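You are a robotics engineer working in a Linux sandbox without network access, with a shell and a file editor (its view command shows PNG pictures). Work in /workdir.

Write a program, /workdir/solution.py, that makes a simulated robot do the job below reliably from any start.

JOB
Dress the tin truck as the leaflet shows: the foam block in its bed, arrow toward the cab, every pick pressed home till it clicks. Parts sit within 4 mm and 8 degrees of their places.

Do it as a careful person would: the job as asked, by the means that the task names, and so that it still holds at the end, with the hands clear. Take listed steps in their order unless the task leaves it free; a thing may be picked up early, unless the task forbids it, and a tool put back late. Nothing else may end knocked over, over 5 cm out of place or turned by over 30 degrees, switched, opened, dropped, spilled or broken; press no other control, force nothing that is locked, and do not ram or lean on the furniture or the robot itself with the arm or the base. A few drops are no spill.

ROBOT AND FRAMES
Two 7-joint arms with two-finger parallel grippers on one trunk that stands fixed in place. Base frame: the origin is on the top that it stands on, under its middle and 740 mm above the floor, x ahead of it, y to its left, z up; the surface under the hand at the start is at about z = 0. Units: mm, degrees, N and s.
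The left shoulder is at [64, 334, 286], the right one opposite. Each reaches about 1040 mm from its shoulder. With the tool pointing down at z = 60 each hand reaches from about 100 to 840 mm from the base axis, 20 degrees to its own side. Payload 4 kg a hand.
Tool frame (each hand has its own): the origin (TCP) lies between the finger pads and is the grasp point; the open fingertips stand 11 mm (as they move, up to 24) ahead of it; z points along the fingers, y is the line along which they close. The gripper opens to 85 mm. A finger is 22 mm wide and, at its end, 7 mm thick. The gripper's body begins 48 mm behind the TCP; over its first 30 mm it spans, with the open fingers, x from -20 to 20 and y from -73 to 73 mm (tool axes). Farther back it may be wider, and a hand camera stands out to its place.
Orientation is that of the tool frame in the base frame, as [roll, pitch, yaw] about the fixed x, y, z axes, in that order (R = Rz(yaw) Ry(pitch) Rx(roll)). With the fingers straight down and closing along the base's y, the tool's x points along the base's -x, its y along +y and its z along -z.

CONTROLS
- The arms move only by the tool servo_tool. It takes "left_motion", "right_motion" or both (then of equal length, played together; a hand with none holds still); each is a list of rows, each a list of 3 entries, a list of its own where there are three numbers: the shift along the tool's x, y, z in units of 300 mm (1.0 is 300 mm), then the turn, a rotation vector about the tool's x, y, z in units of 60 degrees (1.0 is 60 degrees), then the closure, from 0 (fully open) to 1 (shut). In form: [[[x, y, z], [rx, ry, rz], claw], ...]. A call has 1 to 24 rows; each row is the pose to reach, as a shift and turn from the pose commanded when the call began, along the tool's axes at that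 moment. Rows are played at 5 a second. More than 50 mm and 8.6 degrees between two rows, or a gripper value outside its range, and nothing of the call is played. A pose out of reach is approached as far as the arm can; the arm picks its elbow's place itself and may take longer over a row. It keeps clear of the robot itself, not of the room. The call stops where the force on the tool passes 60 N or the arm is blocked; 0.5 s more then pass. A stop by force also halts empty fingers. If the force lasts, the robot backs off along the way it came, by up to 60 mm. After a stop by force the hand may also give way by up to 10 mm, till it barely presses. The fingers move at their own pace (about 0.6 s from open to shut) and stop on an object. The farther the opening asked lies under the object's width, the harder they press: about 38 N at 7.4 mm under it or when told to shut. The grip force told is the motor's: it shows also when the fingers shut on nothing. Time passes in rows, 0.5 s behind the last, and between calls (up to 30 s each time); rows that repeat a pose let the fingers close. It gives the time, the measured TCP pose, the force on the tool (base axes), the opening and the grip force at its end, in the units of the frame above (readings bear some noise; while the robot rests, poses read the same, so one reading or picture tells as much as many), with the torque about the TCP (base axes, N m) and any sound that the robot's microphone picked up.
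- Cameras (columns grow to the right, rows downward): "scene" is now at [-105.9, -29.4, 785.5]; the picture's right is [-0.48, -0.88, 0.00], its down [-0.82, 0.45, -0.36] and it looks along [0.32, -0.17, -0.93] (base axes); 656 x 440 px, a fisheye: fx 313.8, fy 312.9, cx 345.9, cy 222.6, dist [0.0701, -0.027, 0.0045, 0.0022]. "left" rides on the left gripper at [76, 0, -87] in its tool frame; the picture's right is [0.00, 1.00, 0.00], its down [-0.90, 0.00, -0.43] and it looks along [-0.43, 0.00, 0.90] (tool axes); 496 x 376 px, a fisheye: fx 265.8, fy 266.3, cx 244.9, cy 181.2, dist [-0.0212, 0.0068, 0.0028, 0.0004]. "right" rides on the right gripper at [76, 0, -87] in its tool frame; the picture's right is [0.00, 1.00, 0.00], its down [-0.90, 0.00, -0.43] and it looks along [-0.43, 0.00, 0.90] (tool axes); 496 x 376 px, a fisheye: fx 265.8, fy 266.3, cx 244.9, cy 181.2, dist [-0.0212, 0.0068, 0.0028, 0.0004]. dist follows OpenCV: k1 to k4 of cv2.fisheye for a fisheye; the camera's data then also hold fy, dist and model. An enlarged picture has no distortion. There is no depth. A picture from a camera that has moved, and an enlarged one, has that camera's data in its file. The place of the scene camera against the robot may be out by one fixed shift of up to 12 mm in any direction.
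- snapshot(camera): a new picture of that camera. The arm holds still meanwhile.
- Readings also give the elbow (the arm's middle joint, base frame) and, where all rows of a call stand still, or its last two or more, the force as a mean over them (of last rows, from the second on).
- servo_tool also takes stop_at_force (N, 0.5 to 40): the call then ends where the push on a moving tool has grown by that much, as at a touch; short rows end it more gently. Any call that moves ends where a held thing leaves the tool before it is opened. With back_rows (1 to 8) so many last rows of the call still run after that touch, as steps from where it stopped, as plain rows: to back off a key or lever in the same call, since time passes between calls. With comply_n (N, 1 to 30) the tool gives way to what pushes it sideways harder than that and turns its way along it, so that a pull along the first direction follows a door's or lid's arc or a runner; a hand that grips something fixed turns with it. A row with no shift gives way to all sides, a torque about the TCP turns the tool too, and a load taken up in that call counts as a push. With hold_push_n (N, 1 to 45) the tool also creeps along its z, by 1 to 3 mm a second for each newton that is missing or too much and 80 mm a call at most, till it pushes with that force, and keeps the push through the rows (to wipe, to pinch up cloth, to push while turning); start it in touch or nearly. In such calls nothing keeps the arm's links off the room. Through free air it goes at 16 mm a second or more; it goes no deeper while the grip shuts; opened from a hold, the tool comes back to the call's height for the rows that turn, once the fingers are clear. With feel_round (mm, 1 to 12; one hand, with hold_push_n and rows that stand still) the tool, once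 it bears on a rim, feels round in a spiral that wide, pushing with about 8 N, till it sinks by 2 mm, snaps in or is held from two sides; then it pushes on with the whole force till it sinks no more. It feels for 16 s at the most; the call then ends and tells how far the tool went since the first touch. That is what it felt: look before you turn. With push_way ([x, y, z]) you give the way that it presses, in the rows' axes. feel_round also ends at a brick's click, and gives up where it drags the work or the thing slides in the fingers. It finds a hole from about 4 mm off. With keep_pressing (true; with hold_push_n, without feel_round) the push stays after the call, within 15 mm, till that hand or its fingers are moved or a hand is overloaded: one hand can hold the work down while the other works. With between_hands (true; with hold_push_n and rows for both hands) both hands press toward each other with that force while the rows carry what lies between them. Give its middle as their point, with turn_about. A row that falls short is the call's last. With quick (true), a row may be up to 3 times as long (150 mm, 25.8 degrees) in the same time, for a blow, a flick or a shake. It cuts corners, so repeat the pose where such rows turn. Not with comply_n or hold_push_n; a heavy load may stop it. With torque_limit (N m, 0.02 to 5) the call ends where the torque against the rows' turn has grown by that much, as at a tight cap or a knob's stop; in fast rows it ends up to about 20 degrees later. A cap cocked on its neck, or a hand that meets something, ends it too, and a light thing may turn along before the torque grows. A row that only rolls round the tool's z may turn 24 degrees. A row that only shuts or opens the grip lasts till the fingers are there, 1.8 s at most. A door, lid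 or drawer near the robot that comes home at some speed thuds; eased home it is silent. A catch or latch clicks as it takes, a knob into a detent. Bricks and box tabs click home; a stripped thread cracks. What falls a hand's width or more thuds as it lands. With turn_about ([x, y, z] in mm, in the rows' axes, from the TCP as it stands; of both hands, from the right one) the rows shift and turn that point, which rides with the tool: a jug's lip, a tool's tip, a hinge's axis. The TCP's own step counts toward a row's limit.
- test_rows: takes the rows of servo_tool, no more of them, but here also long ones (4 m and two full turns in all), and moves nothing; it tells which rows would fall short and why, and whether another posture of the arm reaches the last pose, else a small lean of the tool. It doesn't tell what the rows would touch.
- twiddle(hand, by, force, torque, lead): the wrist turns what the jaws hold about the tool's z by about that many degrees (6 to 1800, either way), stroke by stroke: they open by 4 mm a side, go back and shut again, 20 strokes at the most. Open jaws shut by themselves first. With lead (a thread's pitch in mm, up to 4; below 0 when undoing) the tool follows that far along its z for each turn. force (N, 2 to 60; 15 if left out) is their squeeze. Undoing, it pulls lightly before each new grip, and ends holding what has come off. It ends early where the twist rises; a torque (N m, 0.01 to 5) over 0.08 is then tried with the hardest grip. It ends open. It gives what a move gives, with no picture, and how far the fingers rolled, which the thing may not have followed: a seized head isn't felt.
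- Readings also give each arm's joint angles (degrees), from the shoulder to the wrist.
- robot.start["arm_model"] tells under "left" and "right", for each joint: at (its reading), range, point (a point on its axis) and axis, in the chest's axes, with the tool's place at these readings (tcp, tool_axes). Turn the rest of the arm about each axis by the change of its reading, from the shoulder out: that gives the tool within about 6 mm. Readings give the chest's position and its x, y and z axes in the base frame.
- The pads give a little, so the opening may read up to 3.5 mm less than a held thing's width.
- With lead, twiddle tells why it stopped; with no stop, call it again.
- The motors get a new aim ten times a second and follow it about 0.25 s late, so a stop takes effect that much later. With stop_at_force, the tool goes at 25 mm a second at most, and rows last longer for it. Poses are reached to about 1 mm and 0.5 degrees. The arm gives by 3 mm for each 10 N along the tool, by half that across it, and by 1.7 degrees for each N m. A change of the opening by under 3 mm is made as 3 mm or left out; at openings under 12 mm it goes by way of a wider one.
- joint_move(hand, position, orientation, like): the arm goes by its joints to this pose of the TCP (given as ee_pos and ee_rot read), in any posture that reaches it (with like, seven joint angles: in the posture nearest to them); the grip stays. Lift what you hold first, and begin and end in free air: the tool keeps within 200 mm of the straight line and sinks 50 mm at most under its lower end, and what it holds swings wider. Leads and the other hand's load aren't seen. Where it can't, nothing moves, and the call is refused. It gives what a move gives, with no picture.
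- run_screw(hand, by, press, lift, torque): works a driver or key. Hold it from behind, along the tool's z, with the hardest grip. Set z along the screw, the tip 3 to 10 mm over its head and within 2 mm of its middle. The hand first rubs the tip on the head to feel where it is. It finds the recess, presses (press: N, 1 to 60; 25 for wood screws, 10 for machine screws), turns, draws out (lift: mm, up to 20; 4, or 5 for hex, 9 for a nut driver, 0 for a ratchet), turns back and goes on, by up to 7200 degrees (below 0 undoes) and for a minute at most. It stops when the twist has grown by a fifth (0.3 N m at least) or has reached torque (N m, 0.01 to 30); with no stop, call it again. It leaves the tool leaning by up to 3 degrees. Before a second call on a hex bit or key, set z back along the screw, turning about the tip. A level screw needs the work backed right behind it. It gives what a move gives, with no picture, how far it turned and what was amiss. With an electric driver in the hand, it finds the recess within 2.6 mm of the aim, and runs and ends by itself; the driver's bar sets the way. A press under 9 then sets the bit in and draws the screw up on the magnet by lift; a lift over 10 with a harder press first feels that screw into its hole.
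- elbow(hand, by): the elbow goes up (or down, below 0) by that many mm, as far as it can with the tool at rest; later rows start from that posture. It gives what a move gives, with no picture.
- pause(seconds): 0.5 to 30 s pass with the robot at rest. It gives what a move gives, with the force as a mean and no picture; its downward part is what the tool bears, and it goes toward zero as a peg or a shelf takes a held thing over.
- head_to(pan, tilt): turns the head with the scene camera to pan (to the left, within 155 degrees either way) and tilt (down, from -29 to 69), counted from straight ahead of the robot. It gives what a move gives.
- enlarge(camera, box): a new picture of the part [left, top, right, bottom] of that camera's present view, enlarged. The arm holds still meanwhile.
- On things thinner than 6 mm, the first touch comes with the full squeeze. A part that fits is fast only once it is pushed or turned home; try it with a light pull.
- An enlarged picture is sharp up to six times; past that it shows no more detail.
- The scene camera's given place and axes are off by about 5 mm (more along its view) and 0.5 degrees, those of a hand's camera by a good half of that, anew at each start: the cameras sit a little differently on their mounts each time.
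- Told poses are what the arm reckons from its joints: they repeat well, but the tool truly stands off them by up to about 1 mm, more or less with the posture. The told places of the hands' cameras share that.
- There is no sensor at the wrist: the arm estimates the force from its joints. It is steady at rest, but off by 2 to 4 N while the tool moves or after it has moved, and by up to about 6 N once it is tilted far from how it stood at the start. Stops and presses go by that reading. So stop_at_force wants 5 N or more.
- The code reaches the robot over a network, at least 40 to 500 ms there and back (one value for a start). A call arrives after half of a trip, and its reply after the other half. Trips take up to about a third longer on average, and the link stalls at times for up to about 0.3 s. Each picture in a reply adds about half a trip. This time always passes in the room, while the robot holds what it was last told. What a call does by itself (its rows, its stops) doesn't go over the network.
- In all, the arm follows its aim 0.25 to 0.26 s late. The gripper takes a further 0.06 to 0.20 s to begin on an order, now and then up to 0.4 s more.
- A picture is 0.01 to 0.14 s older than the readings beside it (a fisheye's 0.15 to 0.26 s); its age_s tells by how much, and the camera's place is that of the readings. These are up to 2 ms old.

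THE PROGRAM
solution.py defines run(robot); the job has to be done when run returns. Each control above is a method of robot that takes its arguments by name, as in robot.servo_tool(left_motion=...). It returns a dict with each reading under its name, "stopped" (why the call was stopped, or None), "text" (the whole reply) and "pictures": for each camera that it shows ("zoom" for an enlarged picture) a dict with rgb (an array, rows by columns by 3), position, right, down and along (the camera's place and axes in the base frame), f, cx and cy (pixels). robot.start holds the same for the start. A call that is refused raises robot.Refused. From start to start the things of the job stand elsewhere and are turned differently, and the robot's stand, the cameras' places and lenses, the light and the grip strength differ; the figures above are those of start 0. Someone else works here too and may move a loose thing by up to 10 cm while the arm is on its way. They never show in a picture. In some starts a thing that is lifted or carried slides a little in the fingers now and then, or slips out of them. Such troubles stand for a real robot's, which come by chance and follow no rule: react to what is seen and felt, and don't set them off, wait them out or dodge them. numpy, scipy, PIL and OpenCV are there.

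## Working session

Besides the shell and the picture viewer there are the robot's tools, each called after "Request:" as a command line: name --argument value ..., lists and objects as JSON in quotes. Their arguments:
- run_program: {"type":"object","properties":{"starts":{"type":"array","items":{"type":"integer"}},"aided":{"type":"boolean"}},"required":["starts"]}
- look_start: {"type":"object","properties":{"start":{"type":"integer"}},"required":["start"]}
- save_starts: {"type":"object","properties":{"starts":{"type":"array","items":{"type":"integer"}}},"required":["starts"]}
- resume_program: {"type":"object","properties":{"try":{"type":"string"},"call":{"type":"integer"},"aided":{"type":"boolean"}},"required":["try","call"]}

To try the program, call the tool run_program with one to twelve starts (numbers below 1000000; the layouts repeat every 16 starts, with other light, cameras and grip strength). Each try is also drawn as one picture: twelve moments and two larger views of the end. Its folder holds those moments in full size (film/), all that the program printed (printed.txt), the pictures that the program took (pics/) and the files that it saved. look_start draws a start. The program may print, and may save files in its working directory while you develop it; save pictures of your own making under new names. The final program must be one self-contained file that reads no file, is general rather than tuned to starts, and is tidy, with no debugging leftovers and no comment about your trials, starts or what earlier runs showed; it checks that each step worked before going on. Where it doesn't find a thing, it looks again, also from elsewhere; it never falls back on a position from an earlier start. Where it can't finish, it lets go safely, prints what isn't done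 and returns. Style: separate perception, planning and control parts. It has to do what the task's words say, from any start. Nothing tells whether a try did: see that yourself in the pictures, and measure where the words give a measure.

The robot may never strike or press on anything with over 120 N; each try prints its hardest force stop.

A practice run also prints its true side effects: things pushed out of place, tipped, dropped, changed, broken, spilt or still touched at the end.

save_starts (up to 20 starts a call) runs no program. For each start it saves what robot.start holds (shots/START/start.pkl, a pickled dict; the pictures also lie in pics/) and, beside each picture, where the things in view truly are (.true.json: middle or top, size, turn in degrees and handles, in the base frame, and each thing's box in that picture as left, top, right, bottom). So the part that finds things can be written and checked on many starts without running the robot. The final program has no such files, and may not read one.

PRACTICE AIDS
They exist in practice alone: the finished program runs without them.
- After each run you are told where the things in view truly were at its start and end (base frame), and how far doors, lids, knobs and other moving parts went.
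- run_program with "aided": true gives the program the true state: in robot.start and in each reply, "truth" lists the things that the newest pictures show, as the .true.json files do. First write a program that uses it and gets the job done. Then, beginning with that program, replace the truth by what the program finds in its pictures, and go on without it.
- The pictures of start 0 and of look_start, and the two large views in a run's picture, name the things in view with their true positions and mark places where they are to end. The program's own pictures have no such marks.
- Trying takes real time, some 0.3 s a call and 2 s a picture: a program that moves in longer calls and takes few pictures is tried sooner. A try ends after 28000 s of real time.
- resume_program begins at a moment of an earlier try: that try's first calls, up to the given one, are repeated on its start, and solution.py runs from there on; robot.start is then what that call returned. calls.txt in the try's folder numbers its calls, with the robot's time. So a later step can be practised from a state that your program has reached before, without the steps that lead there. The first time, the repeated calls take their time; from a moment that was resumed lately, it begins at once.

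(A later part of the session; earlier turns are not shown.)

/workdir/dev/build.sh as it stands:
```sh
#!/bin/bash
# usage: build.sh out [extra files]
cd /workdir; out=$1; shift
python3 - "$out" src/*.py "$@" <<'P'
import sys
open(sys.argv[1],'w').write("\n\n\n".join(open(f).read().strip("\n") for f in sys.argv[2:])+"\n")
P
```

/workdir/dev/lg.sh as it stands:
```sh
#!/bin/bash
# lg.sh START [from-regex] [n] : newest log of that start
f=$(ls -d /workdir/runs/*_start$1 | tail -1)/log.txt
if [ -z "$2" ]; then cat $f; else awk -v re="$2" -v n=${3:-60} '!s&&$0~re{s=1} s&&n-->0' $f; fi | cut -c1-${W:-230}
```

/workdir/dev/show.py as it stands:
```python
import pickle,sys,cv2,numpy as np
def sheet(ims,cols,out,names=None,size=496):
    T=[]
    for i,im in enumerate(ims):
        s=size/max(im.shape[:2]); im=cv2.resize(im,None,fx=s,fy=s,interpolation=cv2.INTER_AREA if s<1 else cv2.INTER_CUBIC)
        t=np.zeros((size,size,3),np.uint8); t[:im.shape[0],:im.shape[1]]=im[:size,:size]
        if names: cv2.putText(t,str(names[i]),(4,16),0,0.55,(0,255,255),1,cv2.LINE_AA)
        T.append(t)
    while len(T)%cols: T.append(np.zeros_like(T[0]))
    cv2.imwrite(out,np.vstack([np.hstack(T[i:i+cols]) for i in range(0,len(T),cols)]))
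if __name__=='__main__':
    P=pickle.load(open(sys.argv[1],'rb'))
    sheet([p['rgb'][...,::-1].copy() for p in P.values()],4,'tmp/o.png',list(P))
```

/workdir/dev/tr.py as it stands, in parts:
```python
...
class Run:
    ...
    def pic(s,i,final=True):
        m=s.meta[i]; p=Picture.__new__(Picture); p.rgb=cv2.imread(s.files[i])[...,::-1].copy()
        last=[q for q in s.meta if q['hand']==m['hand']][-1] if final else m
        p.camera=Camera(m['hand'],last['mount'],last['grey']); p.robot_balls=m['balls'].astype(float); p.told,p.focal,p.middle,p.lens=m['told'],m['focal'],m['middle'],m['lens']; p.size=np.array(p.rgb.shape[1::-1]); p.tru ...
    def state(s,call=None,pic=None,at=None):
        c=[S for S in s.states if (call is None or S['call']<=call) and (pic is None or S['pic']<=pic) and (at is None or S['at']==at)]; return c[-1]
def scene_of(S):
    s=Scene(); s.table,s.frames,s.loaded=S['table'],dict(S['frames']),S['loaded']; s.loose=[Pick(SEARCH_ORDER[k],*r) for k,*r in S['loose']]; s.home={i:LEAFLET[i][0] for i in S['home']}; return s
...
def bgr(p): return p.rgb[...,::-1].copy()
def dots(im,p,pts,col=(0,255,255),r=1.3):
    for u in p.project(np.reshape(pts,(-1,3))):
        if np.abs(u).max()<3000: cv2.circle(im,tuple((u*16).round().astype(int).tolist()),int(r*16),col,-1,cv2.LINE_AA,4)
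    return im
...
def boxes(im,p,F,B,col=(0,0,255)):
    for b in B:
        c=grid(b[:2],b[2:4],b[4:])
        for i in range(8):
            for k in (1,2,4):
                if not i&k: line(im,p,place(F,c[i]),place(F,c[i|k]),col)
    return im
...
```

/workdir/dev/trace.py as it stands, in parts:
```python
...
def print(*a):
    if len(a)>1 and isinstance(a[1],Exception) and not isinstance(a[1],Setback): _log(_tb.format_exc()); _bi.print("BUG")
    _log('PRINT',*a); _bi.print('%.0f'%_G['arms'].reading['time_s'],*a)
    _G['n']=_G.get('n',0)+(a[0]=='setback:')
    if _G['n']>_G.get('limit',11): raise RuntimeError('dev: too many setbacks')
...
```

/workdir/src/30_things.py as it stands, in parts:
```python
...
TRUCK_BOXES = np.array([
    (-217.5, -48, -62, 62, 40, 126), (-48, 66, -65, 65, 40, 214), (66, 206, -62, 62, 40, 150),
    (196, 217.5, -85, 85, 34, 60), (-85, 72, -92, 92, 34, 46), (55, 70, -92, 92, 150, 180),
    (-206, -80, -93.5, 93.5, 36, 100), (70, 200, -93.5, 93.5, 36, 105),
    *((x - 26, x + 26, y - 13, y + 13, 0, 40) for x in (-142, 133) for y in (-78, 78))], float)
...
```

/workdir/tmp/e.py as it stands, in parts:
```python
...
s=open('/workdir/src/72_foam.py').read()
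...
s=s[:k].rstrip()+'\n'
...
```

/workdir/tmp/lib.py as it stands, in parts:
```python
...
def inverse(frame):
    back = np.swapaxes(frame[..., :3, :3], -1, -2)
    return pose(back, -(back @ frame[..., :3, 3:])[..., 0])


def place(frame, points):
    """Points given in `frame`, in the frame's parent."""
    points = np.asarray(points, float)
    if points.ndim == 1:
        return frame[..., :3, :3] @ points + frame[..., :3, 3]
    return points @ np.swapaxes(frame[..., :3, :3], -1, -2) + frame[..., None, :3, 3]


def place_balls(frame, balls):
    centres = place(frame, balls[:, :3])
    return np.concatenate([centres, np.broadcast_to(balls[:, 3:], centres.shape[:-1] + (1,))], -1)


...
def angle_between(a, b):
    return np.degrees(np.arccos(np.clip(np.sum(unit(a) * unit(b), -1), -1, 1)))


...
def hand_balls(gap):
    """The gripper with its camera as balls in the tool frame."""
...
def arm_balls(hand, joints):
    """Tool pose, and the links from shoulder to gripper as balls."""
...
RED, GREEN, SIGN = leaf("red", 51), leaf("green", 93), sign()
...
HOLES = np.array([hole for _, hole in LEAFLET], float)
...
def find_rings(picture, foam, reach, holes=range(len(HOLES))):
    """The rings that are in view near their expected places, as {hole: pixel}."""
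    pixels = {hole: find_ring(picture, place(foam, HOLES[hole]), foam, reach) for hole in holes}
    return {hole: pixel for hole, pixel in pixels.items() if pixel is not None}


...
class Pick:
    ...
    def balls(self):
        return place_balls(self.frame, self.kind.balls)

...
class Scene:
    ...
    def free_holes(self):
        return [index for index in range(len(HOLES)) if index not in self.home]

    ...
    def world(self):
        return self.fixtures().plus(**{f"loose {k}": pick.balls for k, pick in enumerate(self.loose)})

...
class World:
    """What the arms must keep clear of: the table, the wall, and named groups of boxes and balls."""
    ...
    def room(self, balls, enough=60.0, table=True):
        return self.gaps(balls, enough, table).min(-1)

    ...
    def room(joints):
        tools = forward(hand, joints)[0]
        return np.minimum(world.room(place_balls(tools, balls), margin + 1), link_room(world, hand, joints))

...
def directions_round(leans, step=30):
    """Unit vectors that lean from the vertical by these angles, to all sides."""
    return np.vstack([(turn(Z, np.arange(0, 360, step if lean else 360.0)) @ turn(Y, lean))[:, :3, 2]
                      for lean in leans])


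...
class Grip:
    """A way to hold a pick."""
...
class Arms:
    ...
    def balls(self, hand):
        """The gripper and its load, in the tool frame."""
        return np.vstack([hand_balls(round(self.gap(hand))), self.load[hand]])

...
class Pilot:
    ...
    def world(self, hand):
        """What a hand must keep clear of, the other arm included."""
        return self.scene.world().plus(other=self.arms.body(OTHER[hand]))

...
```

```bash
cd /workdir && cat > tmp/a.py <<'E'
from tr import *
R=Run(56)
for i in range(119,134):
    m=R.meta[i]; print(i,m['hand'],m['call'],[(t['name'][:9],t['centre'],t['call']) for t in m['truth'] if 'tin truck' in t['name']])
for m in R.moves:
    if 566<m[8]<606: print(m[8],m[0],m[1],m[3][:3,3].round(),m[2].round(),m[5].round(),m[7])
E
export OMP_NUM_THREADS=1; PYTHONPATH=$PYTHONPATH:dev python tmp/a.py; sed -n '/^def find_ring(/,/^def find_rings/p' src/42_large.py;  sed -n 505,519p runs/023_start56/log.txt | cut -c1-150
```

```text
119 left 560 [('bare tin ', [245.0, -90.0, 124.0], 560)]
120 left 561 [('bare tin ', [245.0, -90.0, 124.0], 561)]
121 right 562 [('bare tin ', [245.0, -90.0, 124.0], 562)]
122 right 577 [('bare tin ', [245.0, -91.0, 124.0], 577)]
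123 right 579 [('bare tin ', [245.0, -91.0, 124.0], 579)]
124 right 582 [('bare tin ', [245.0, -91.0, 124.0], 582)]
125 right 592 [('bare tin ', [245.0, -91.0, 124.0], 592)]
126 left 593 [('bare tin ', [245.0, -91.0, 124.0], 593)]
127 left 605 [('bare tin ', [245.0, -159.0, 124.0], 605)]
128 right 606 [('bare tin ', [245.0, -159.0, 124.0], 606)]
129 left 607 [('bare tin ', [245.0, -159.0, 124.0], 607)]
130 right 608 [('bare tin ', [245.0, -159.0, 124.0], 608)]
131 left 632 [('bare tin ', [264.0, -164.0, 124.0], 632)]
132 right 633 [('bare tin ', [264.0, -164.0, 124.0], 633)]
133 right 638 [('bare tin ', [264.0, -164.0, 124.0], 638)]
567 servo_tool left [ 294. -146.  301.] [  56.   22.   -1.   82.  -14.   64. -142.] [  55.   23.   -1.   83.  -14.   63. -141.] None
568 servo_tool left [ 295. -146.  288.] [  55.   23.   -1.   83.  -14.   63. -141.] [  55.   23.   -1.   85.  -14.   61. -141.] None
569 servo_tool left [ 294. -146.  283.] [  55.   23.   -1.   85.  -14.   61. -141.] [  55.   23.   -1.   85.  -15.   61. -141.] None
570 servo_tool left [ 294. -146.  283.] [  55.   23.   -1.   85.  -15.   61. -141.] [  55.   23.   -1.   85.  -15.   61. -141.] None
571 servo_tool left [ 294. -146.  283.] [  55.   23.   -1.   85.  -15.   61. -141.] [  55.   23.   -1.   85.  -15.   61. -141.] None
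572 servo_tool left [ 294. -147.  283.] [  55.   23.   -1.   85.  -15.   61. -141.] [  55.   23.   -1.   85.  -15.   61. -141.] None
573 servo_tool left [ 294. -147.  282.] [  55.   23.   -1.   85.  -15.   61. -141.] [  55.   23.   -1.   85.  -15.   61. -141.] None
574 servo_tool left [ 294. -146.  282.] [  55.   23.   -1.   85.  -15.   61. -141.] [  56.   23.   -1.   85.  -14.   61. -141.] None
575 servo_tool left [ 294. -146.  282.] [  56.   23.   -1.   85.  -14.   61. -141.] [  54.   21.   -0.   81.  -14.   68. -141.] None
576 joint_move right [ 368. -337.  323.] [-52.  24.   3. 121. -53.  95. -84.] [-78.  31.   3.  98. -10.  58. -80.] None
578 joint_move right [ 177. -744.  143.] [-78.  31.   3.  98. -10.  58. -80.] [-39.  39.   0. 104.  35.  62. -71.] None
580 servo_tool right [ 238. -676.  108.] [-39.  39.   0. 104.  35.  62. -71.] [-39.  39.   0. 104.  35.  62. -71.] None
581 joint_move right [ 238. -676.  108.] [-39.  39.   0. 104.  35.  62. -71.] [-74.  35.   1. 105.  -2.  38.  19.] None
583 servo_tool right [ 182. -762.   80.] [-74.  35.   1. 105.  -2.  38.  19.] [-74.  38.   1. 107.  -2.  34.  19.] None
584 servo_tool right [ 181. -763.   50.] [-74.  38.   1. 107.  -2.  34.  19.] [-74.  41.   1. 107.  -2.  31.  19.] None
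585 servo_tool right [ 183. -763.   25.] [-74.  41.   1. 107.  -2.  31.  19.] [-74.  41.   1. 106.  -2.  31.  19.] None
586 servo_tool right [ 182. -763.   26.] [-74.  41.   1. 106.  -2.  31.  19.] [-74.  34.   1. 104.  -2.  42.  19.] None
587 servo_tool left [ 297. -133.  319.] [  54.   21.   -0.   81.  -14.   68. -141.] [  54.   21.   -0.   81.  -14.   68. -141.] None
588 joint_move left [ 297. -133.  319.] [  54.   21.   -0.   81.  -14.   68. -141.] [  11.   10.    4.   75.   -1.   90. -140.] None
589 joint_move right [ 182. -763.   95.] [-74.  34.   1. 104.  -2.  42.  19.] [-54.   3.   3. 104.  -5.  72. -32.] None
590 joint_move right [ 262. -585.  302.] [-54.   3.   3. 104.  -5.  72. -32.] [   9.  -16.   -1.  119.  -14.   68. -123.] None
591 joint_move left [469. 273. 420.] [  11.   10.    4.   75.   -1.   90. -140.] [ 49.   8.  -3.  83. -20.  69. -18.] None
594 joint_move left [ 282. -106.  422.] [ 49.   8.  -3.  83. -20.  69. -18.] [ 17.  26.  -5.  81. -58.  89. -76.] None
595 joint_move left [377. -69. 428.] [ 17.  26.  -5.  81. -58.  89. -76.] [  16.   31.    1.   98.  -70.   89. -138.] None
596 servo_tool left [370. -52. 357.] [  16.   31.    1.   98.  -70.   89. -138.] [  19.   32.   -0.  100.  -72.   84. -137.] None
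597 servo_tool left [352. -86. 346.] [  19.   32.   -0.  100.  -72.   84. -137.] [  22.   32.   -1.  101.  -74.   82. -137.] None
598 servo_tool left [ 342. -108.  340.] [  22.   32.   -1.  101.  -74.   82. -137.] [  22.   32.   -1.  101.  -74.   81. -138.] None
599 servo_tool right [ 285. -218.  324.] [   9.  -16.   -1.  119.  -14.   68. -123.] [   9.  -16.   -2.  119.  -14.   68. -123.] None
600 servo_tool right [ 285. -218.  324.] [   9.  -16.   -2.  119.  -14.   68. -123.] [   7.  -19.    1.  110.  -13.   80. -122.] None
601 joint_move right [ 276. -234.  384.] [   7.  -19.    1.  110.  -13.   80. -122.] [ -53.   25.    3.   60.   -1.   95. -121.] None
602 joint_move left [ 342. -108.  340.] [  21.   32.   -1.  101.  -74.   82. -137.] [  30.   23.  -15.   94.  -42.   82. -106.] None
603 joint_move left [191. -78. 338.] [  30.   23.  -15.   94.  -42.   82. -106.] [75. 18. -2. 76.  1. 86. 12.] None
604 joint_move right [ 342. -732.  385.] [ -53.   25.    3.   60.   -1.   95. -121.] [-47.  28.  -0. 116. -25. 109.  57.] None
def find_ring(picture, centre, frame, reach):
    """The pixel at the middle of a hole's ring that lies within `reach` of `centre`, or None."""
    scale = 4.0 if reach < 6 else 2.5
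    half = int((reach + 9) * scale)
    offsets = grid(*[(np.arange(2 * half + 1) - half) / scale] * 2)[:, ::-1].reshape(2 * half + 1, -1, 2)
    plane = frame[:3, :2].T
    if not picture.sees(centre, 8):
        return None
    patch = cv2.remap(picture.rgb, picture.project(centre + offsets @ plane).astype(np.float32), None,
                      cv2.INTER_CUBIC, borderMode=cv2.BORDER_REPLICATE).astype(np.float32)
    logs, radius = np.log(patch + 8), np.linalg.norm(offsets, axis=-1)
    trim = slice(half - int(8.5 * scale), half + int(8.5 * scale) + 1)

    def mean_over(inner, outer, image=logs):
        band = np.clip((radius - inner) * scale + 0.5, 0, 1) * np.clip((outer - radius) * scale + 0.5, 0, 1)
        return cv2.filter2D(image, -1, (band[trim, trim] / band.sum()).astype(np.float32))

    ring = mean_over(3.8, 6.2)
    unevenness = np.sqrt(np.maximum(mean_over(3.8, 6.2, logs * logs) - ring ** 2, 0).sum(-1))
    match = (np.linalg.norm(ring - mean_over(7.2, 8.4), axis=-1) + 0.35 * (ring - mean_over(-1, 2.6)).sum(-1)
             - 2 * unevenness - 9 * (radius > reach))
    if match.max() < 0.35:
        return None
    middle = offsets.reshape(-1, 2)[match.argmax()]
    spokes, radii = turn(Z, np.arange(0, 360, 7.5))[:, :2, 0], np.arange(4.7, 8.8, 0.125)
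    circle = np.column_stack([spokes, np.ones(len(spokes))])
    for _ in range(2):
        places = (middle + spokes[:, None] * radii[:, None]) * scale + half
        profile = cv2.remap(patch, places.astype(np.float32), None, cv2.INTER_LINEAR)
        change = np.median(profile[:, -6:].mean(1) - profile[:, :6].mean(1), axis=0)
        slope = np.maximum(np.diff(profile, axis=1) @ change, 0) ** 3
        edge, weight = slope @ (radii[1:] + radii[:-1]) / 2 / (slope.sum(1) + 1e-9), np.ones(len(spokes))
        for _ in range(5):
            fit = np.linalg.lstsq(circle * weight[:, None], edge * weight, rcond=None)[0]
            weight = 1 / (1 + ((edge - circle @ fit) / 0.25) ** 2)
        middle = middle + fit[:2]
    if abs(fit[2] - RING_RADIUS) > 0.7 or np.median(np.abs(edge - circle @ fit)) > 0.2:
        return None
    return picture.project(centre + middle @ plane)


def find_rings(picture, foam, reach, holes=range(len(HOLES))):
1159.3 #562 p121    inhand <green leaf [ 389. -212.  271.] ax[ -8  -4 100] s0.59 sp1.1 err[ 0.6 -0.2  2.4] dt0(t5) dyaw-0> [-0.9 -0.6  2. ] [ 4.5  2.4
1159.3 #562 p121    inhand <green leaf [ 389. -212.  270.] ax[ -8  -4 100] s0.59 sp1.1 err[ 0.8 -0.3  1. ] dt0(t5) dyaw-0> [-1.1 -0.2  0.6] [ 4.4  2.2
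1159.3 #562 p121    inhand <green leaf [ 389. -212.  272.] ax[ -8  -5 100] s0.59 sp1.1 err[ 0.5 -0.2  2.8] dt0(t5) dyaw-0> [-0.8 -0.7  2.4] [ 4.6  2.5
1159.3 #562 p121  insert 9
1164.2 #564 p121     . l [ 293.9 -145.7  321.1] F [-0.8 -2.2  1. ] gap 7.6 31.0  
1165.1 #565 p121     . l [ 294.  -145.9  314.2] F [-1.1 -1.6 -0.2] gap 7.6 30.4  
1169.5 #566 p121     . l [ 293.9 -145.6  301.1] F [-1.9 -1.4  0.8] gap 7.6 30.9  
1171.5 #567 p121     . l [ 294.8 -146.5  287.8] F [-2.  -1.9  1.8] gap 7.6 30.5  
1171.5 #567 p121  = insert <ins yaw-90 short0 c0.2> 
1171.5 #567 p121  push_home left [[ 293.9 -145.8  281.5] z[ -8 -29 -95] x[ -2  96 -29]]
1173.1 #568 p121     . l [ 293.7 -146.   283.1] F [-1.5 -1.3  7.5] gap 7.6 30.4  
1176.2 #572 p121     . l [ 293.9 -147.3  281.9] F [-2.8 -0.9 13. ] gap 7.6 30.9  snap
1177.0 #573 p121  = push_home True 
1178.7 #574 p121    . l [ 293.8 -146.2  281.9] F [-1.6 -1.5  1.3] gap 14.4 0.1  
1180.2 #575 p121 plant 10
```

```bash
cd /workdir && cat > tmp/a.py <<'E'
from tr import *
R=Run(56)
S=R.state(call=593); sc=scene_of(S); print(S['at'],S['call'])
S2=R.state(call=607); print(S2['at'],S2['call'])
W=sc.world()
for m in R.moves:
    if 586<m[8]<606:
        h=m[1]; J=np.linspace(m[2],m[5],60); T,links=arm_balls(h,J)
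        hb=place_balls(T,hand_balls(24)); out={}
        Sx=S if m[8]<599 else S2
        parts={'hand':hb,'links':links}
        if Sx['held'][0]==h:
            g=Grip(**Sx['held'][2]); parts['load']=place_balls(T@inverse(g.tool),GREEN.balls)
        for pn,b in parts.items():
            r={n:World({n:W.boxes[n]}).room(b,200,False).min() for n in ('truck','foam')}; r.update({n:World({}, {n:W.balls[n]}).room(b,200,False).min() for n in W.balls if n.startswith('home')})
            n=min(r,key=r.get); out[pn]=(n,round(float(r[n])))
        print(m[8],m[0],h,out,'%.1f'%m[6])
ims=[bgr(R.pic(i)) for i in (125,126,127,128,129,130)]
sheet(ims,3,'tmp/s.png',size=420)
E
export OMP_NUM_THREADS=1; PYTHONPATH=$PYTHONPATH:dev python tmp/a.py
```

```text
measure 591
measure 606
587 servo_tool left {'hand': ('home 9', 14), 'links': ('truck', 66)} 1.5
588 joint_move left {'hand': ('home 9', 14), 'links': ('truck', 48)} 2.8
589 joint_move right {'hand': ('truck', 200), 'links': ('home 8', 127), 'load': ('home 7', 165)} 3.5
590 joint_move right {'hand': ('home 9', 44), 'links': ('home 8', 130), 'load': ('home 9', 36)} 5.3
591 joint_move left {'hand': ('truck', 68), 'links': ('truck', 48)} 7.1
594 joint_move left {'hand': ('home 9', 99), 'links': ('truck', 53)} 4.2
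595 joint_move left {'hand': ('home 9', 110), 'links': ('truck', 55)} 3.9
596 servo_tool left {'hand': ('home 9', 71), 'links': ('truck', 56)} 2.2
597 servo_tool left {'hand': ('home 9', 49), 'links': ('truck', 58)} 2.0
598 servo_tool left {'hand': ('home 9', 49), 'links': ('truck', 60)} 1.2
599 servo_tool right {'hand': ('home 9', 46), 'links': ('home 8', 146)} 1.6
600 servo_tool right {'hand': ('home 9', 46), 'links': ('home 8', 146)} 1.8
601 joint_move right {'hand': ('home 9', 99), 'links': ('home 8', 121)} 3.7
602 joint_move left {'hand': ('home 9', 35), 'links': ('truck', 60), 'load': ('home 9', 30)} 3.0
603 joint_move left {'hand': ('truck', 78), 'links': ('truck', 60), 'load': ('truck', 17)} 7.1
604 joint_move right {'hand': ('home 8', 61), 'links': ('home 8', 117)} 9.8
```

View /workdir/tmp/s.png

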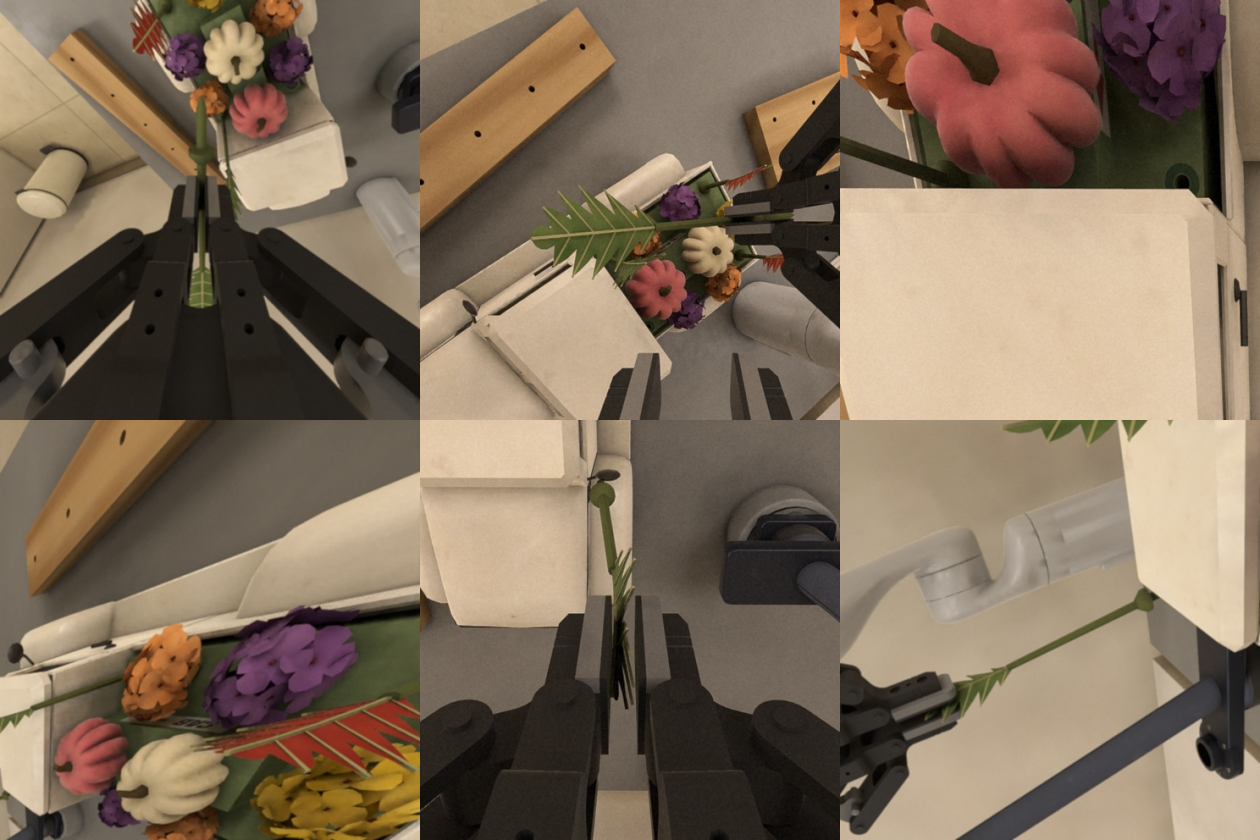

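```bash
cd /workdir && cat > tmp/a.py <<'E'
from tr import *
R=Run(56)
S=R.state(call=593); sc=scene_of(S); W=sc.world()
S2=R.state(call=608,at='insert'); g=Grip(**S2['held'][2]); g0=Grip(**R.state(call=607)['held'][2])
for m in R.moves:
    if m[8] in (602,603):
        h=m[1]; J=np.linspace(m[2],m[5],15); T,links=arm_balls(h,J)
        for t in T:
            F=t@inverse(g.tool); b=place_balls(F,GREEN.balls); b0=place_balls(t@inverse(g0.tool),GREEN.balls)
            print(m[8],place(F,GREEN.tip),place(t@inverse(g0.tool),GREEN.tip),'%.0f %.0f'%(W.room(b),W.room(b0)))
print(sc.frames['truck'][:3,3]); print(TRUCK_BOXES)
E
export OMP_NUM_THREADS=1; PYTHONPATH=$PYTHONPATH:dev python tmp/a.py; cat src/30_things.py | sed -n 1,157p
```

```text
602 [ 263.  -261.7  304.8] [ 263.6 -258.6  288.1] 40 36
602 [ 240.6 -257.7  301.9] [ 242.3 -254.8  285.3] 36 30
602 [ 219.2 -252.6  298.5] [ 222.1 -250.1  282. ] 36 31
602 [ 198.9 -246.6  294.6] [ 203.  -244.4  278.3] 38 34
602 [ 179.9 -239.6  290.2] [ 185.1 -238.   274.1] 43 40
602 [ 162.1 -231.9  285.4] [ 168.3 -230.8  269.7] 49 47
602 [ 145.7 -223.5  280.3] [ 152.9 -223.   264.8] 58 55
602 [ 130.6 -214.5  274.7] [ 138.7 -214.7  259.8] 60 60
602 [ 117.  -205.   268.9] [ 125.8 -206.   254.4] 60 60
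602 [ 104.7 -195.1  262.8] [ 114.3 -197.   248.9] 60 60
602 [  93.9 -184.9  256.6] [ 104.1 -187.7  243.3] 60 60
602 [  84.6 -174.5  250.2] [  95.3 -178.3  237.6] 60 60
602 [  76.8 -164.1  243.8] [  87.9 -168.8  231.8] 60 60
602 [  70.4 -153.6  237.3] [  81.8 -159.3  226.1] 60 60
602 [  65.4 -143.3  231. ] [  77.  -150.   220.4] 60 60
603 [  65.4 -143.3  231. ] [  77.  -150.   220.4] 60 60
603 [  60.5 -129.6  215.9] [  71.8 -138.9  207.3] 60 60
603 [  58.8 -116.6  202.1] [  69.2 -128.2  195.3] 60 60
603 [  60.2 -104.6  189.5] [  68.9 -118.4  184.6] 60 60
603 [ 64.3 -94.1 178.5] [  70.8 -109.5  175.3] 60 60
603 [ 70.9 -85.3 169.1] [  74.7 -101.8  167.4] 53 60
603 [ 79.6 -78.5 161.6] [ 80.4 -95.5 161.2] 50 60
603 [ 89.9 -73.9 156.1] [ 87.5 -90.7 156.6] 52 58
603 [101.6 -71.5 152.7] [ 96.  -87.5 153.7] 52 55
603 [114.  -71.4 151.4] [105.4 -86.  152.7] 46 51
603 [126.9 -73.7 152.3] [115.5 -86.3 153.5] 40 46
603 [139.8 -78.1 155.5] [126.2 -88.3 156.3] 32 41
603 [152.4 -84.7 160.9] [137. -92. 161.] 22 34
603 [164.2 -93.1 168.4] [147.8 -97.4 167.7] 12 25
603 [ 175.1 -103.3  178.1] [ 158.3 -104.3  176.3] 3 17
[246.9 -88.2   0. ]
[[-217.5  -48.   -62.    62.    40.   126. ]
 [ -48.    66.   -65.    65.    40.   214. ]
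 [  66.   206.   -62.    62.    40.   150. ]
 [ 196.   217.5  -85.    85.    34.    60. ]
 [ -85.    72.   -92.    92.    34.    46. ]
 [  55.    70.   -92.    92.   150.   180. ]
 [-206.   -80.   -93.5   93.5   36.   100. ]
 [  70.   200.   -93.5   93.5   36.   105. ]
 [-168.  -116.   -91.   -65.     0.    40. ]
 [-168.  -116.    65.    91.     0.    40. ]
 [ 107.   159.   -91.   -65.     0.    40. ]
 [ 107.   159.    65.    91.     0.    40. ]]
# =============================================================================
# Models of the things. Boxes are rows (x0, x1, y0, y1, z0, z1) in the thing's own frame.
# =============================================================================

class Outline:
    """Samples of a thing's silhouette.

    Each sample is the outermost point of a padded ellipsoid, in a direction across the line of sight that
    is set by an edge `along` and a `bearing` from it; `outward`, if given, tells which side is outside,
    and `face` moves the sample onto the nearer face of a board.
    """

    def __init__(self, *groups):
        samples = [sample for group in groups for sample in group]
        for key in samples[0]:
            setattr(self, key, np.array([sample[key] for sample in samples]))

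    def contour(self, frames, eye):
        """The samples' places and outward directions, in the base frame, as seen from `eye`."""
        sight = unit(self.centre - place(inverse(frames), eye)[..., None, :])
        side = unit(np.cross(self.along, sight))
        side *= np.where((side * self.outward).sum(-1, keepdims=True) < 0, -1, 1)
        bearing = np.radians(self.bearing)[:, None]
        normal = side * np.cos(bearing) + np.cross(sight, side) * np.sin(bearing)
        points = (self.centre + self.radii * unit(self.radii * normal) + self.pad[:, None] * normal
                  - self.face * np.sign(sight))
        return place(frames, points), normal @ np.swapaxes(frames[..., :3, :3], -1, -2)


def sample(part, colour, centre, slack, radii=0 * Z, pad=0.0, along=Z, bearing=0.0, outward=0 * Z, face=0 * Z):
    return dict(part=part, colour=colour, centre=centre, slack=slack, radii=radii, pad=pad, along=along,
                bearing=bearing, outward=outward, face=face)


def stem_samples(colour, heights, radius=2.5):
    return [sample("stem", colour, z * Z, 0.25, pad=radius, bearing=bearing) for z in heights for bearing in (0, 180)]


def foot_samples(colour, length, radius=2.5, collar=(7, 7, 0.7), height=0):
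    """The pointed stem and the collar's underside."""
    return (stem_samples(colour, np.linspace(7.5 - length, -3, 7), radius)
            + [sample("stem", colour, (1.7 - length) * Z, 0.4, pad=1.0, bearing=bearing) for bearing in (0, 180, 270)]
            + [sample("stem", colour, height * Z, 0.4, radii=collar, bearing=bearing) for bearing in (5, 175, 215, 325)])


def head_samples(colour, height, radii, pad, slack):
    return [sample("head", colour, height * Z, slack, radii, pad, bearing=bearing) for bearing in range(0, 360, 15)]


def polygon_samples(colour, corners, normal, spacing, slack, **shape):
    """The edges of a flat polygon whose corners run anticlockwise about `normal`."""
    corners, samples = np.array(corners, float), []
    for a, b in zip(corners, np.roll(corners, -1, 0)):
        count, along = max(1, round(np.linalg.norm(b - a) / spacing)), unit(b - a)
        samples += [sample("head", colour, a + (b - a) * (k + 0.5) / count, slack, along=along,
                           outward=np.cross(along, normal), **shape) for k in range(count)]
    return samples


def block_outline(colour, box):
    x0, x1, y0, y1, z0, z1 = box
    corners = [(x, y, (z0 + z1) / 2) for x, y in ((x0, y0), (x1, y0), (x1, y1), (x0, y1))]
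    return Outline(polygon_samples(colour, corners, Z, 14, 1.0, radii=(z1 - z0) / 2 * Z))


@dataclass(eq=False)
class Kind:
    """A kind of pick. Its frame lies under the collar, z toward the head, x along a blade or board."""
    name: str
    colour: str
    foot: float           # length of the stem under the collar
    head: float           # height of the head's middle
    top: float
    girth: float          # the head's thickness between the fingers
    flat: bool
    outline: Outline
    balls: np.ndarray
    bare: list            # heights at which the bare stem can be pinched
    stem_share: float = 0.5    # how much the stem counts in recognising it

    @property
    def tip(self):
        return -self.foot * Z


def foot_balls(length):
    return np.vstack([chain((2 - length) * Z, -3 * Z, 2.5, 6), [(0, 0, 4, 6.5)]])


def blossom(colour):
    outline = Outline(foot_samples("stem", 28), head_samples(colour, 27, (3, 3, 0), 16.8, 2.5))
    balls = np.vstack([foot_balls(28), [(0, 0, 19.5, 22.5)]])
    return Kind(colour + " blossom", colour, 28, 19.5, 42, 45, False, outline, balls, [-20, -15])


def pumpkin(colour, radius, bottom, top):
    middle, half = (bottom + top) / 2, (top - bottom) / 2
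    core = radius - half + 0.8
    outline = Outline(foot_samples("stem", 24), head_samples(colour, middle, (core, core, 0), half, 1.0))
    ring = (turn(Z, np.arange(0, 360, 45.0))[:, :3, 0] * (radius - half) + middle * Z)
    balls = np.vstack([foot_balls(24), np.column_stack([ring, np.full(8, half)]), chain(top * Z, (top + 8) * Z, 3, 3)])
    return Kind(colour + " pumpkin", colour, 24, middle, top, 2 * radius, False, outline, balls, [-18, -13])


def leaf(colour, base):
    edge = [(3, 0), (12, 19), (15.5, 31), (14, 44), (9, 54), (3, 64)]
    corners = [(x, 0, base + z) for x, z in edge] + [(-x, 0, base + z) for x, z in edge[::-1]]
    paint = "stem" if colour == "green" else colour
    cone = [sample("stem", "stem", z * Z, 0.6, radii=(7 - z / 2, 7 - z / 2, 0.3), bearing=bearing)
            for z in (2, 4) for bearing in (27, 153)]
    outline = Outline(foot_samples("stem", 28), cone, stem_samples("stem", np.arange(13, base - 3, 6), 2.25),
                      polygon_samples(paint, corners, -Y, 6, 3.0))
    blade = [(x * side, 0, base + z, 4) for x, z in ((11, 10), (17, 22), (17, 34), (12, 47), (5, 58), (6, 28))
             for side in (-1, 1)]
    balls = np.vstack([foot_balls(28), chain(13 * Z, (base + 63) * Z, 2.5, (base + 50) // 7), blade])
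    return Kind(colour + " leaf", paint, 28, base + 30, base + 65, 8, True, outline, balls,
                [-20, -14, *range(base - 19, 21, -6)])


SIGN_BOARD = np.array([(-32, 32, -2.5, 2.5, 69, 93.0)])


def sign():
    corners = [(-32, 0, 69), (32, 0, 69), (32, 0, 93), (-32, 0, 93)]
    outline = Outline(foot_samples("dowel", 24, 2.25, (4.5, 4.5, 4.5), 3), stem_samples("dowel", np.arange(12, 62, 7), 2.25),
                      polygon_samples("black", corners, -Y, 7, 0.6, face=2.5 * Y))
    balls = np.vstack([foot_balls(24), chain(12 * Z, 66 * Z, 2.5, 8), grid(range(-30, 31, 12), [0], [71, 81, 91], [3])])
    return Kind("sign", "black", 24, 81, 94, 5, True, outline, balls, [-14, 24, 36, 48], 0.3)


ORANGE, PURPLE, YELLOW = blossom("orange"), blossom("purple"), blossom("yellow")
CREAM, PINK = pumpkin("cream", 25, 5, 43), pumpkin("pink", 28, 5, 47.5)
RED, GREEN, SIGN = leaf("red", 51), leaf("green", 93), sign()

# The leaflet's steps: which pick goes into which hole of the foam (x toward the cab, z from its foot).
LEAFLET = [(ORANGE, (31, -45, 85)), (ORANGE, (-21, 45, 85)), (PURPLE, (-21, -45, 85)), (PURPLE, (31, 45, 85)),
           (YELLOW, (-67, 0, 85)), (CREAM, (-13, 0, 112)), (PINK, (51, 0, 112)),
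           (RED, (-65, -43, 85)), (RED, (-65, 43, 85)), (GREEN, (70, -45, 85)), (GREEN, (70, 45, 85)),
           (SIGN, (18, 12, 112))]
SEARCH_ORDER = [PURPLE, PINK, YELLOW, ORANGE, CREAM, RED, GREEN, SIGN]    # the plainest colours first
HOLES = np.array([hole for _, hole in LEAFLET], float)
RING_RADIUS = 6.8

FOAM_BOXES = np.array([(-81, 81, -53.5, 53.5, 0, 85), (-39, 81, -19, 19, 85, 112.0)])
LONG_RACK = np.array([(-210, 210, -30, 30, 0, 34.0)])
SQUARE_RACK = np.array([(-100, 100, -62.5, 62.5, 0, 34.0)])
RACKS = {"long rack": (LONG_RACK, grid(np.linspace(-187.5, 187.5, 6), [0], [34])),
         "square rack": (SQUARE_RACK, grid([-75, 0, 75], [-37.5, 37.5], [34]))}    # boxes and holes
TRUCK_BOXES = np.array([
    (-217.5, -48, -62, 62, 40, 126), (-48, 66, -65, 65, 40, 214), (66, 206, -62, 62, 40, 150),
    (196, 217.5, -85, 85, 34, 60), (-85, 72, -92, 92, 34, 46), (55, 70, -92, 92, 150, 180),
    (-206, -80, -93.5, 93.5, 36, 100), (70, 200, -93.5, 93.5, 36, 105),
    *((x - 26, x + 26, y - 13, y + 13, 0, 40) for x in (-142, 133) for y in (-78, 78))], float)
BED_FLOOR = np.array([-131.0, 0, 46])
BED_PLAY = 5.0    # how far the foam can slide to either side
BED_RIM = dict(rear=-216.0, front=-55.0, side=60.5, height=124.0)
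EASEL_BOXES = np.array([(-200, -12 * step, -212, 212, 0, 27 * (step + 1)) for step in range(10)], float)
```

```bash
cd /workdir && sed -n 364,400p runs/023_start56/log.txt | grep "inhand\|follow_foam" | cut -c1-190 | awk 'NR<=3||NR>=11' | head -12; grep -n "PRINT" runs/023_start58/log.txt; W=190 dev/lg.sh 58 '^ *13[3-9][0-9]' 70 | grep -v " park \|joint_move\|  \. [lr] .*gap [0-9.]* [0-9.]*  $" | awk '/inhand/{if(++n>2)next} !/inhand/{n=0} {print}'| head -40
```

```text
 939.9 #450 p102    inhand <red leaf [ 292. -356.  249.] ax[ -8  -1 100] s0.56 sp1.3 err[-0.8 -1.4  0.5] dt1(t4) dyaw-1> [ 1.  -0.4  0.7] [ 4.8  0.7 -0.1]
 939.9 #450 p102    inhand <red leaf [ 292. -357.  248.] ax[ -8  -1 100] s0.56 sp1.3 err[-0.8 -1.5  0.2] dt1(t4) dyaw-1> [ 1.  -0.3  0.4] [ 4.8  0.7 -0.1]
 939.9 #450 p102    inhand <red leaf [ 292. -356.  249.] ax[ -8  -1 100] s0.56 sp1.3 err[-0.9 -1.3  0.8] dt1(t4) dyaw-1> [ 0.9 -0.5  1. ] [ 4.9  0.7 -0.1]
 978.7 #472 p103   follow_foam True [ 0.1 -0.4  0. ] 0.0 [ 247.  -218.9   46.2]
 978.7 #474 p105    inhand <red leaf [ 246. -327.  303.] ax[  0  -4 100] s0.56 sp1.3 err[-0.4 -1.   1.2] dt0(t2) dyaw-0> [ 0.4  0.1 -0.1] [0.2 2.2 0. ]
 978.7 #474 p105    inhand <red leaf [ 246. -327.  303.] ax[  0  -3 100] s0.56 sp1.3 err[-0.5 -1.1  0.9] dt0(t2) dyaw-0> [ 0.5  0.1 -0.3] [0.2 2.2 0. ]
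 978.7 #474 p105    inhand <red leaf [ 246. -327.  303.] ax[  0  -3 100] s0.56 sp1.3 err[-0.4 -0.9  1.5] dt-0(t2) dyaw-0> [0.2 0.2 0.2] [0.2 2.1 0. ]
 978.7 #474 p105    inhand <red leaf [ 246. -327.  302.] ax[  0  -3 100] s0.56 sp1.3 err[-0.5 -1.3  0.3] dt0(t2) dyaw-0> [ 0.7  0.1 -0.9] [0.2 2.2 0. ]
 978.7 #474 p105    inhand <red leaf [ 246. -327.  304.] ax[  0  -4 100] s0.57 sp1.3 err[-0.4 -0.8  1.6] dt0(t2) dyaw-0> [0.2 0.2 0.3] [0.2 2.2 0. ]
190: 583.2 #251 p65 PRINT setback: the purple blossom has slipped out of the fingers
511:1358.6 #586 p127 PRINT setback: the hole was not in sight
542:1406.3 #612 p130 PRINT setback: the green leaf missed its hole
1338.7 #579 p124  show 9
1353.8 #583 p125   follow_foam False [0. 0. 0.] 0.0 [ 345.4 -272.    46.5]
1353.8 #583 p125   truth [('bare tin ', [345.0, -142.0, 124.0], 90.0, 0), ('floral fo', [345.0, -272.0, 102.0], 90.0, 0)]
1353.8 #584 p126   follow_foam False [0. 0. 0.] 0.0 [ 345.4 -272.    46.5]
1353.8 #584 p126   truth [('bare tin ', [345.0, -142.0, 124.0], 90.0, 0), ('floral fo', [345.0, -272.0, 102.0], 90.0, 0)]
1353.8 #584 p126   look_at_foam (right)
1358.6 #586 p127   = look_at_foam () 
1358.6 #586 p127  !! show the hole was not in sight
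1358.6 #586 p127 !! plant the hole was not in sight
1358.6 #586 p127 PRINT setback: the hole was not in sight
1358.6 #586 p127 plant 9
1358.6 #586 p127  show 9
1367.1 #590 p128   follow_foam True [-11.2  -5.8   0. ] 0.0 [ 334.3 -279.3   46.3]
1367.1 #590 p128   truth [('bare tin ', [345.0, -142.0, 124.0], 90.0, 0), ('floral fo', [345.0, -272.0, 102.0], 90.0, 0)]
1367.1 #590 p128   measure
1367.1 #592 p130    inhand <green leaf [ 408. -159.  325.] ax[  8   0 100] s0.57 sp1.1 err[ 1.4 -0.3  1.4] dt-0(t5) dyaw0> [0.8 0.7 1.5] [-4.6  0.3  0. ]
1367.1 #592 p130    inhand <green leaf [ 408. -159.  325.] ax[  8   0 100] s0.57 sp1.1 err[ 1.4 -0.4  1.2] dt-0(t5) dyaw0> [0.9 0.6 1.2] [-4.6  0.3  0. ]
1367.1 #592 p130  insert 9
1380.2 #598 p130     . l [ 378.3 -204.1  309.3] F [ 0.3 -2.8 -0.7] gap 7.7 29.9 stopped in row 7 (left hand): FORCE 
1385.9 #601 p130     . l [ 378.8 -201.5  309.1] F [ 0.  -3.3  0.8] gap 7.7 29.7 stopped in row 13 (left hand): FORCE 
1392.4 #604 p130     . l [ 378.5 -206.8  309.1] F [-1.2 -2.   1. ] gap 7.7 29.8 stopped in row 17 (left hand): FORCE 
1398.0 #607 p130     . l [ 376.  -204.1  309. ] F [-0.4 -1.9  1.1] gap 7.7 29.5 stopped in row 14 (left hand): FORCE 
1403.6 #610 p130     . l [ 381.3 -203.5  309.1] F [-0.5 -1.1  1. ] gap 7.7 29.8 stopped in row 12 (left hand): FORCE 
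1406.3 #612 p130  !! insert the green leaf missed its hole
1406.3 #612 p130 !! plant the green leaf missed its hole
1406.3 #612 p130 PRINT setback: the green leaf missed its hole
1406.3 #612 p130 plant 9
1406.3 #612 p130  show 9
1410.8 #615 p131   follow_foam True [12.6  1.6  0. ] -0.0 [ 346.9 -277.7   46.3]
1410.8 #615 p131   truth [('bare tin ', [345.0, -148.0, 124.0], 90.0, 0), ('floral fo', [346.0, -277.0, 102.0], 90.0, 0)]
1410.8 #615 p131   measure
1410.8 #617 p133    inhand <green leaf [ 403. -277.  271.] ax[  0   0 100] s0.59 sp1.1 err[ 0.9 -0.5  0.7] dt0(t0) dyaw1> [-1.   0.5  1.7] [-0.2 -0.1  0.1]
1410.8 #617 p133    inhand <green leaf [ 403. -277.  270.] ax[  0   0 100] s0.59 sp1.1 err[ 0.9 -0.6  0.4] dt0(t0) dyaw1> [-0.9  0.5  1.5] [-0.2 -0.1  0.1]
1410.8 #617 p133  insert 9
1426.2 #623 p133  = insert <ins yaw90 short0 c0.2> 
1426.2 #623 p133  push_home left [[ 390.6 -202.9  281.4] z[  7 -27 -96] x[  3  96 -27]]
1433.9 #630 p133     . l [ 390.8 -203.9  281. ] F [-1.3 -2.  14. ] gap 7.7 29.6  snap
1434.9 #631 p133  = push_home True 
```

```bash
cd /workdir && cat > tmp/a.py <<'E'
from tr import *
ims=[]
for n,i in ((58,125),(58,126),(58,128),(56,128),(56,133),(56,100)):
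    R=Run(n); p=R.pic(i); S=R.state(pic=i); sc=scene_of(S); im=bgr(p)
    foam=sc.frames['foam']
    if (n,i)==(58,128): foam=scene_of(R.state(pic=124)).frames['foam']
    for h in sc.free_holes():
        dots(im,p,place(foam,HOLES[h]+7*directions_round([90],30)),(0,255,255),1)
    for reach in (5,13):
        r=find_rings(p,foam,reach,sc.free_holes()); print(n,i,reach,r, angle_between(p.eye-foam[:3,3]-90*Z,Z))
        for u in r.values(): cv2.circle(im,tuple(int(x) for x in u),3,(0,0,255),-1)
    ims.append(im)
sheet(ims,3,'tmp/s.png',size=440)
E
export OMP_NUM_THREADS=1; PYTHONPATH=$PYTHONPATH:dev python tmp/a.py
```

```text
58 125 5 {} 34.66602214864114
58 125 13 {} 34.66602214864114
58 126 5 {} 33.87438478300037
58 126 13 {} 33.87438478300037
58 128 5 {} 33.83469238572556
58 128 13 {11: array([184.6, 310.7])} 33.83469238572556
56 128 5 {10: array([ 80.7, 409. ])} 44.76383873169489
56 128 13 {10: array([ 80.8, 409. ])} 44.76383873169489
56 133 5 {} 0.814784790496796
56 133 13 {} 0.814784790496796
56 100 5 {7: array([414. , 167.9]), 8: array([143.3, 172.4])} 12.451780127526463
56 100 13 {7: array([414. , 167.9]), 8: array([143.3, 172.4])} 12.451780127526463
```

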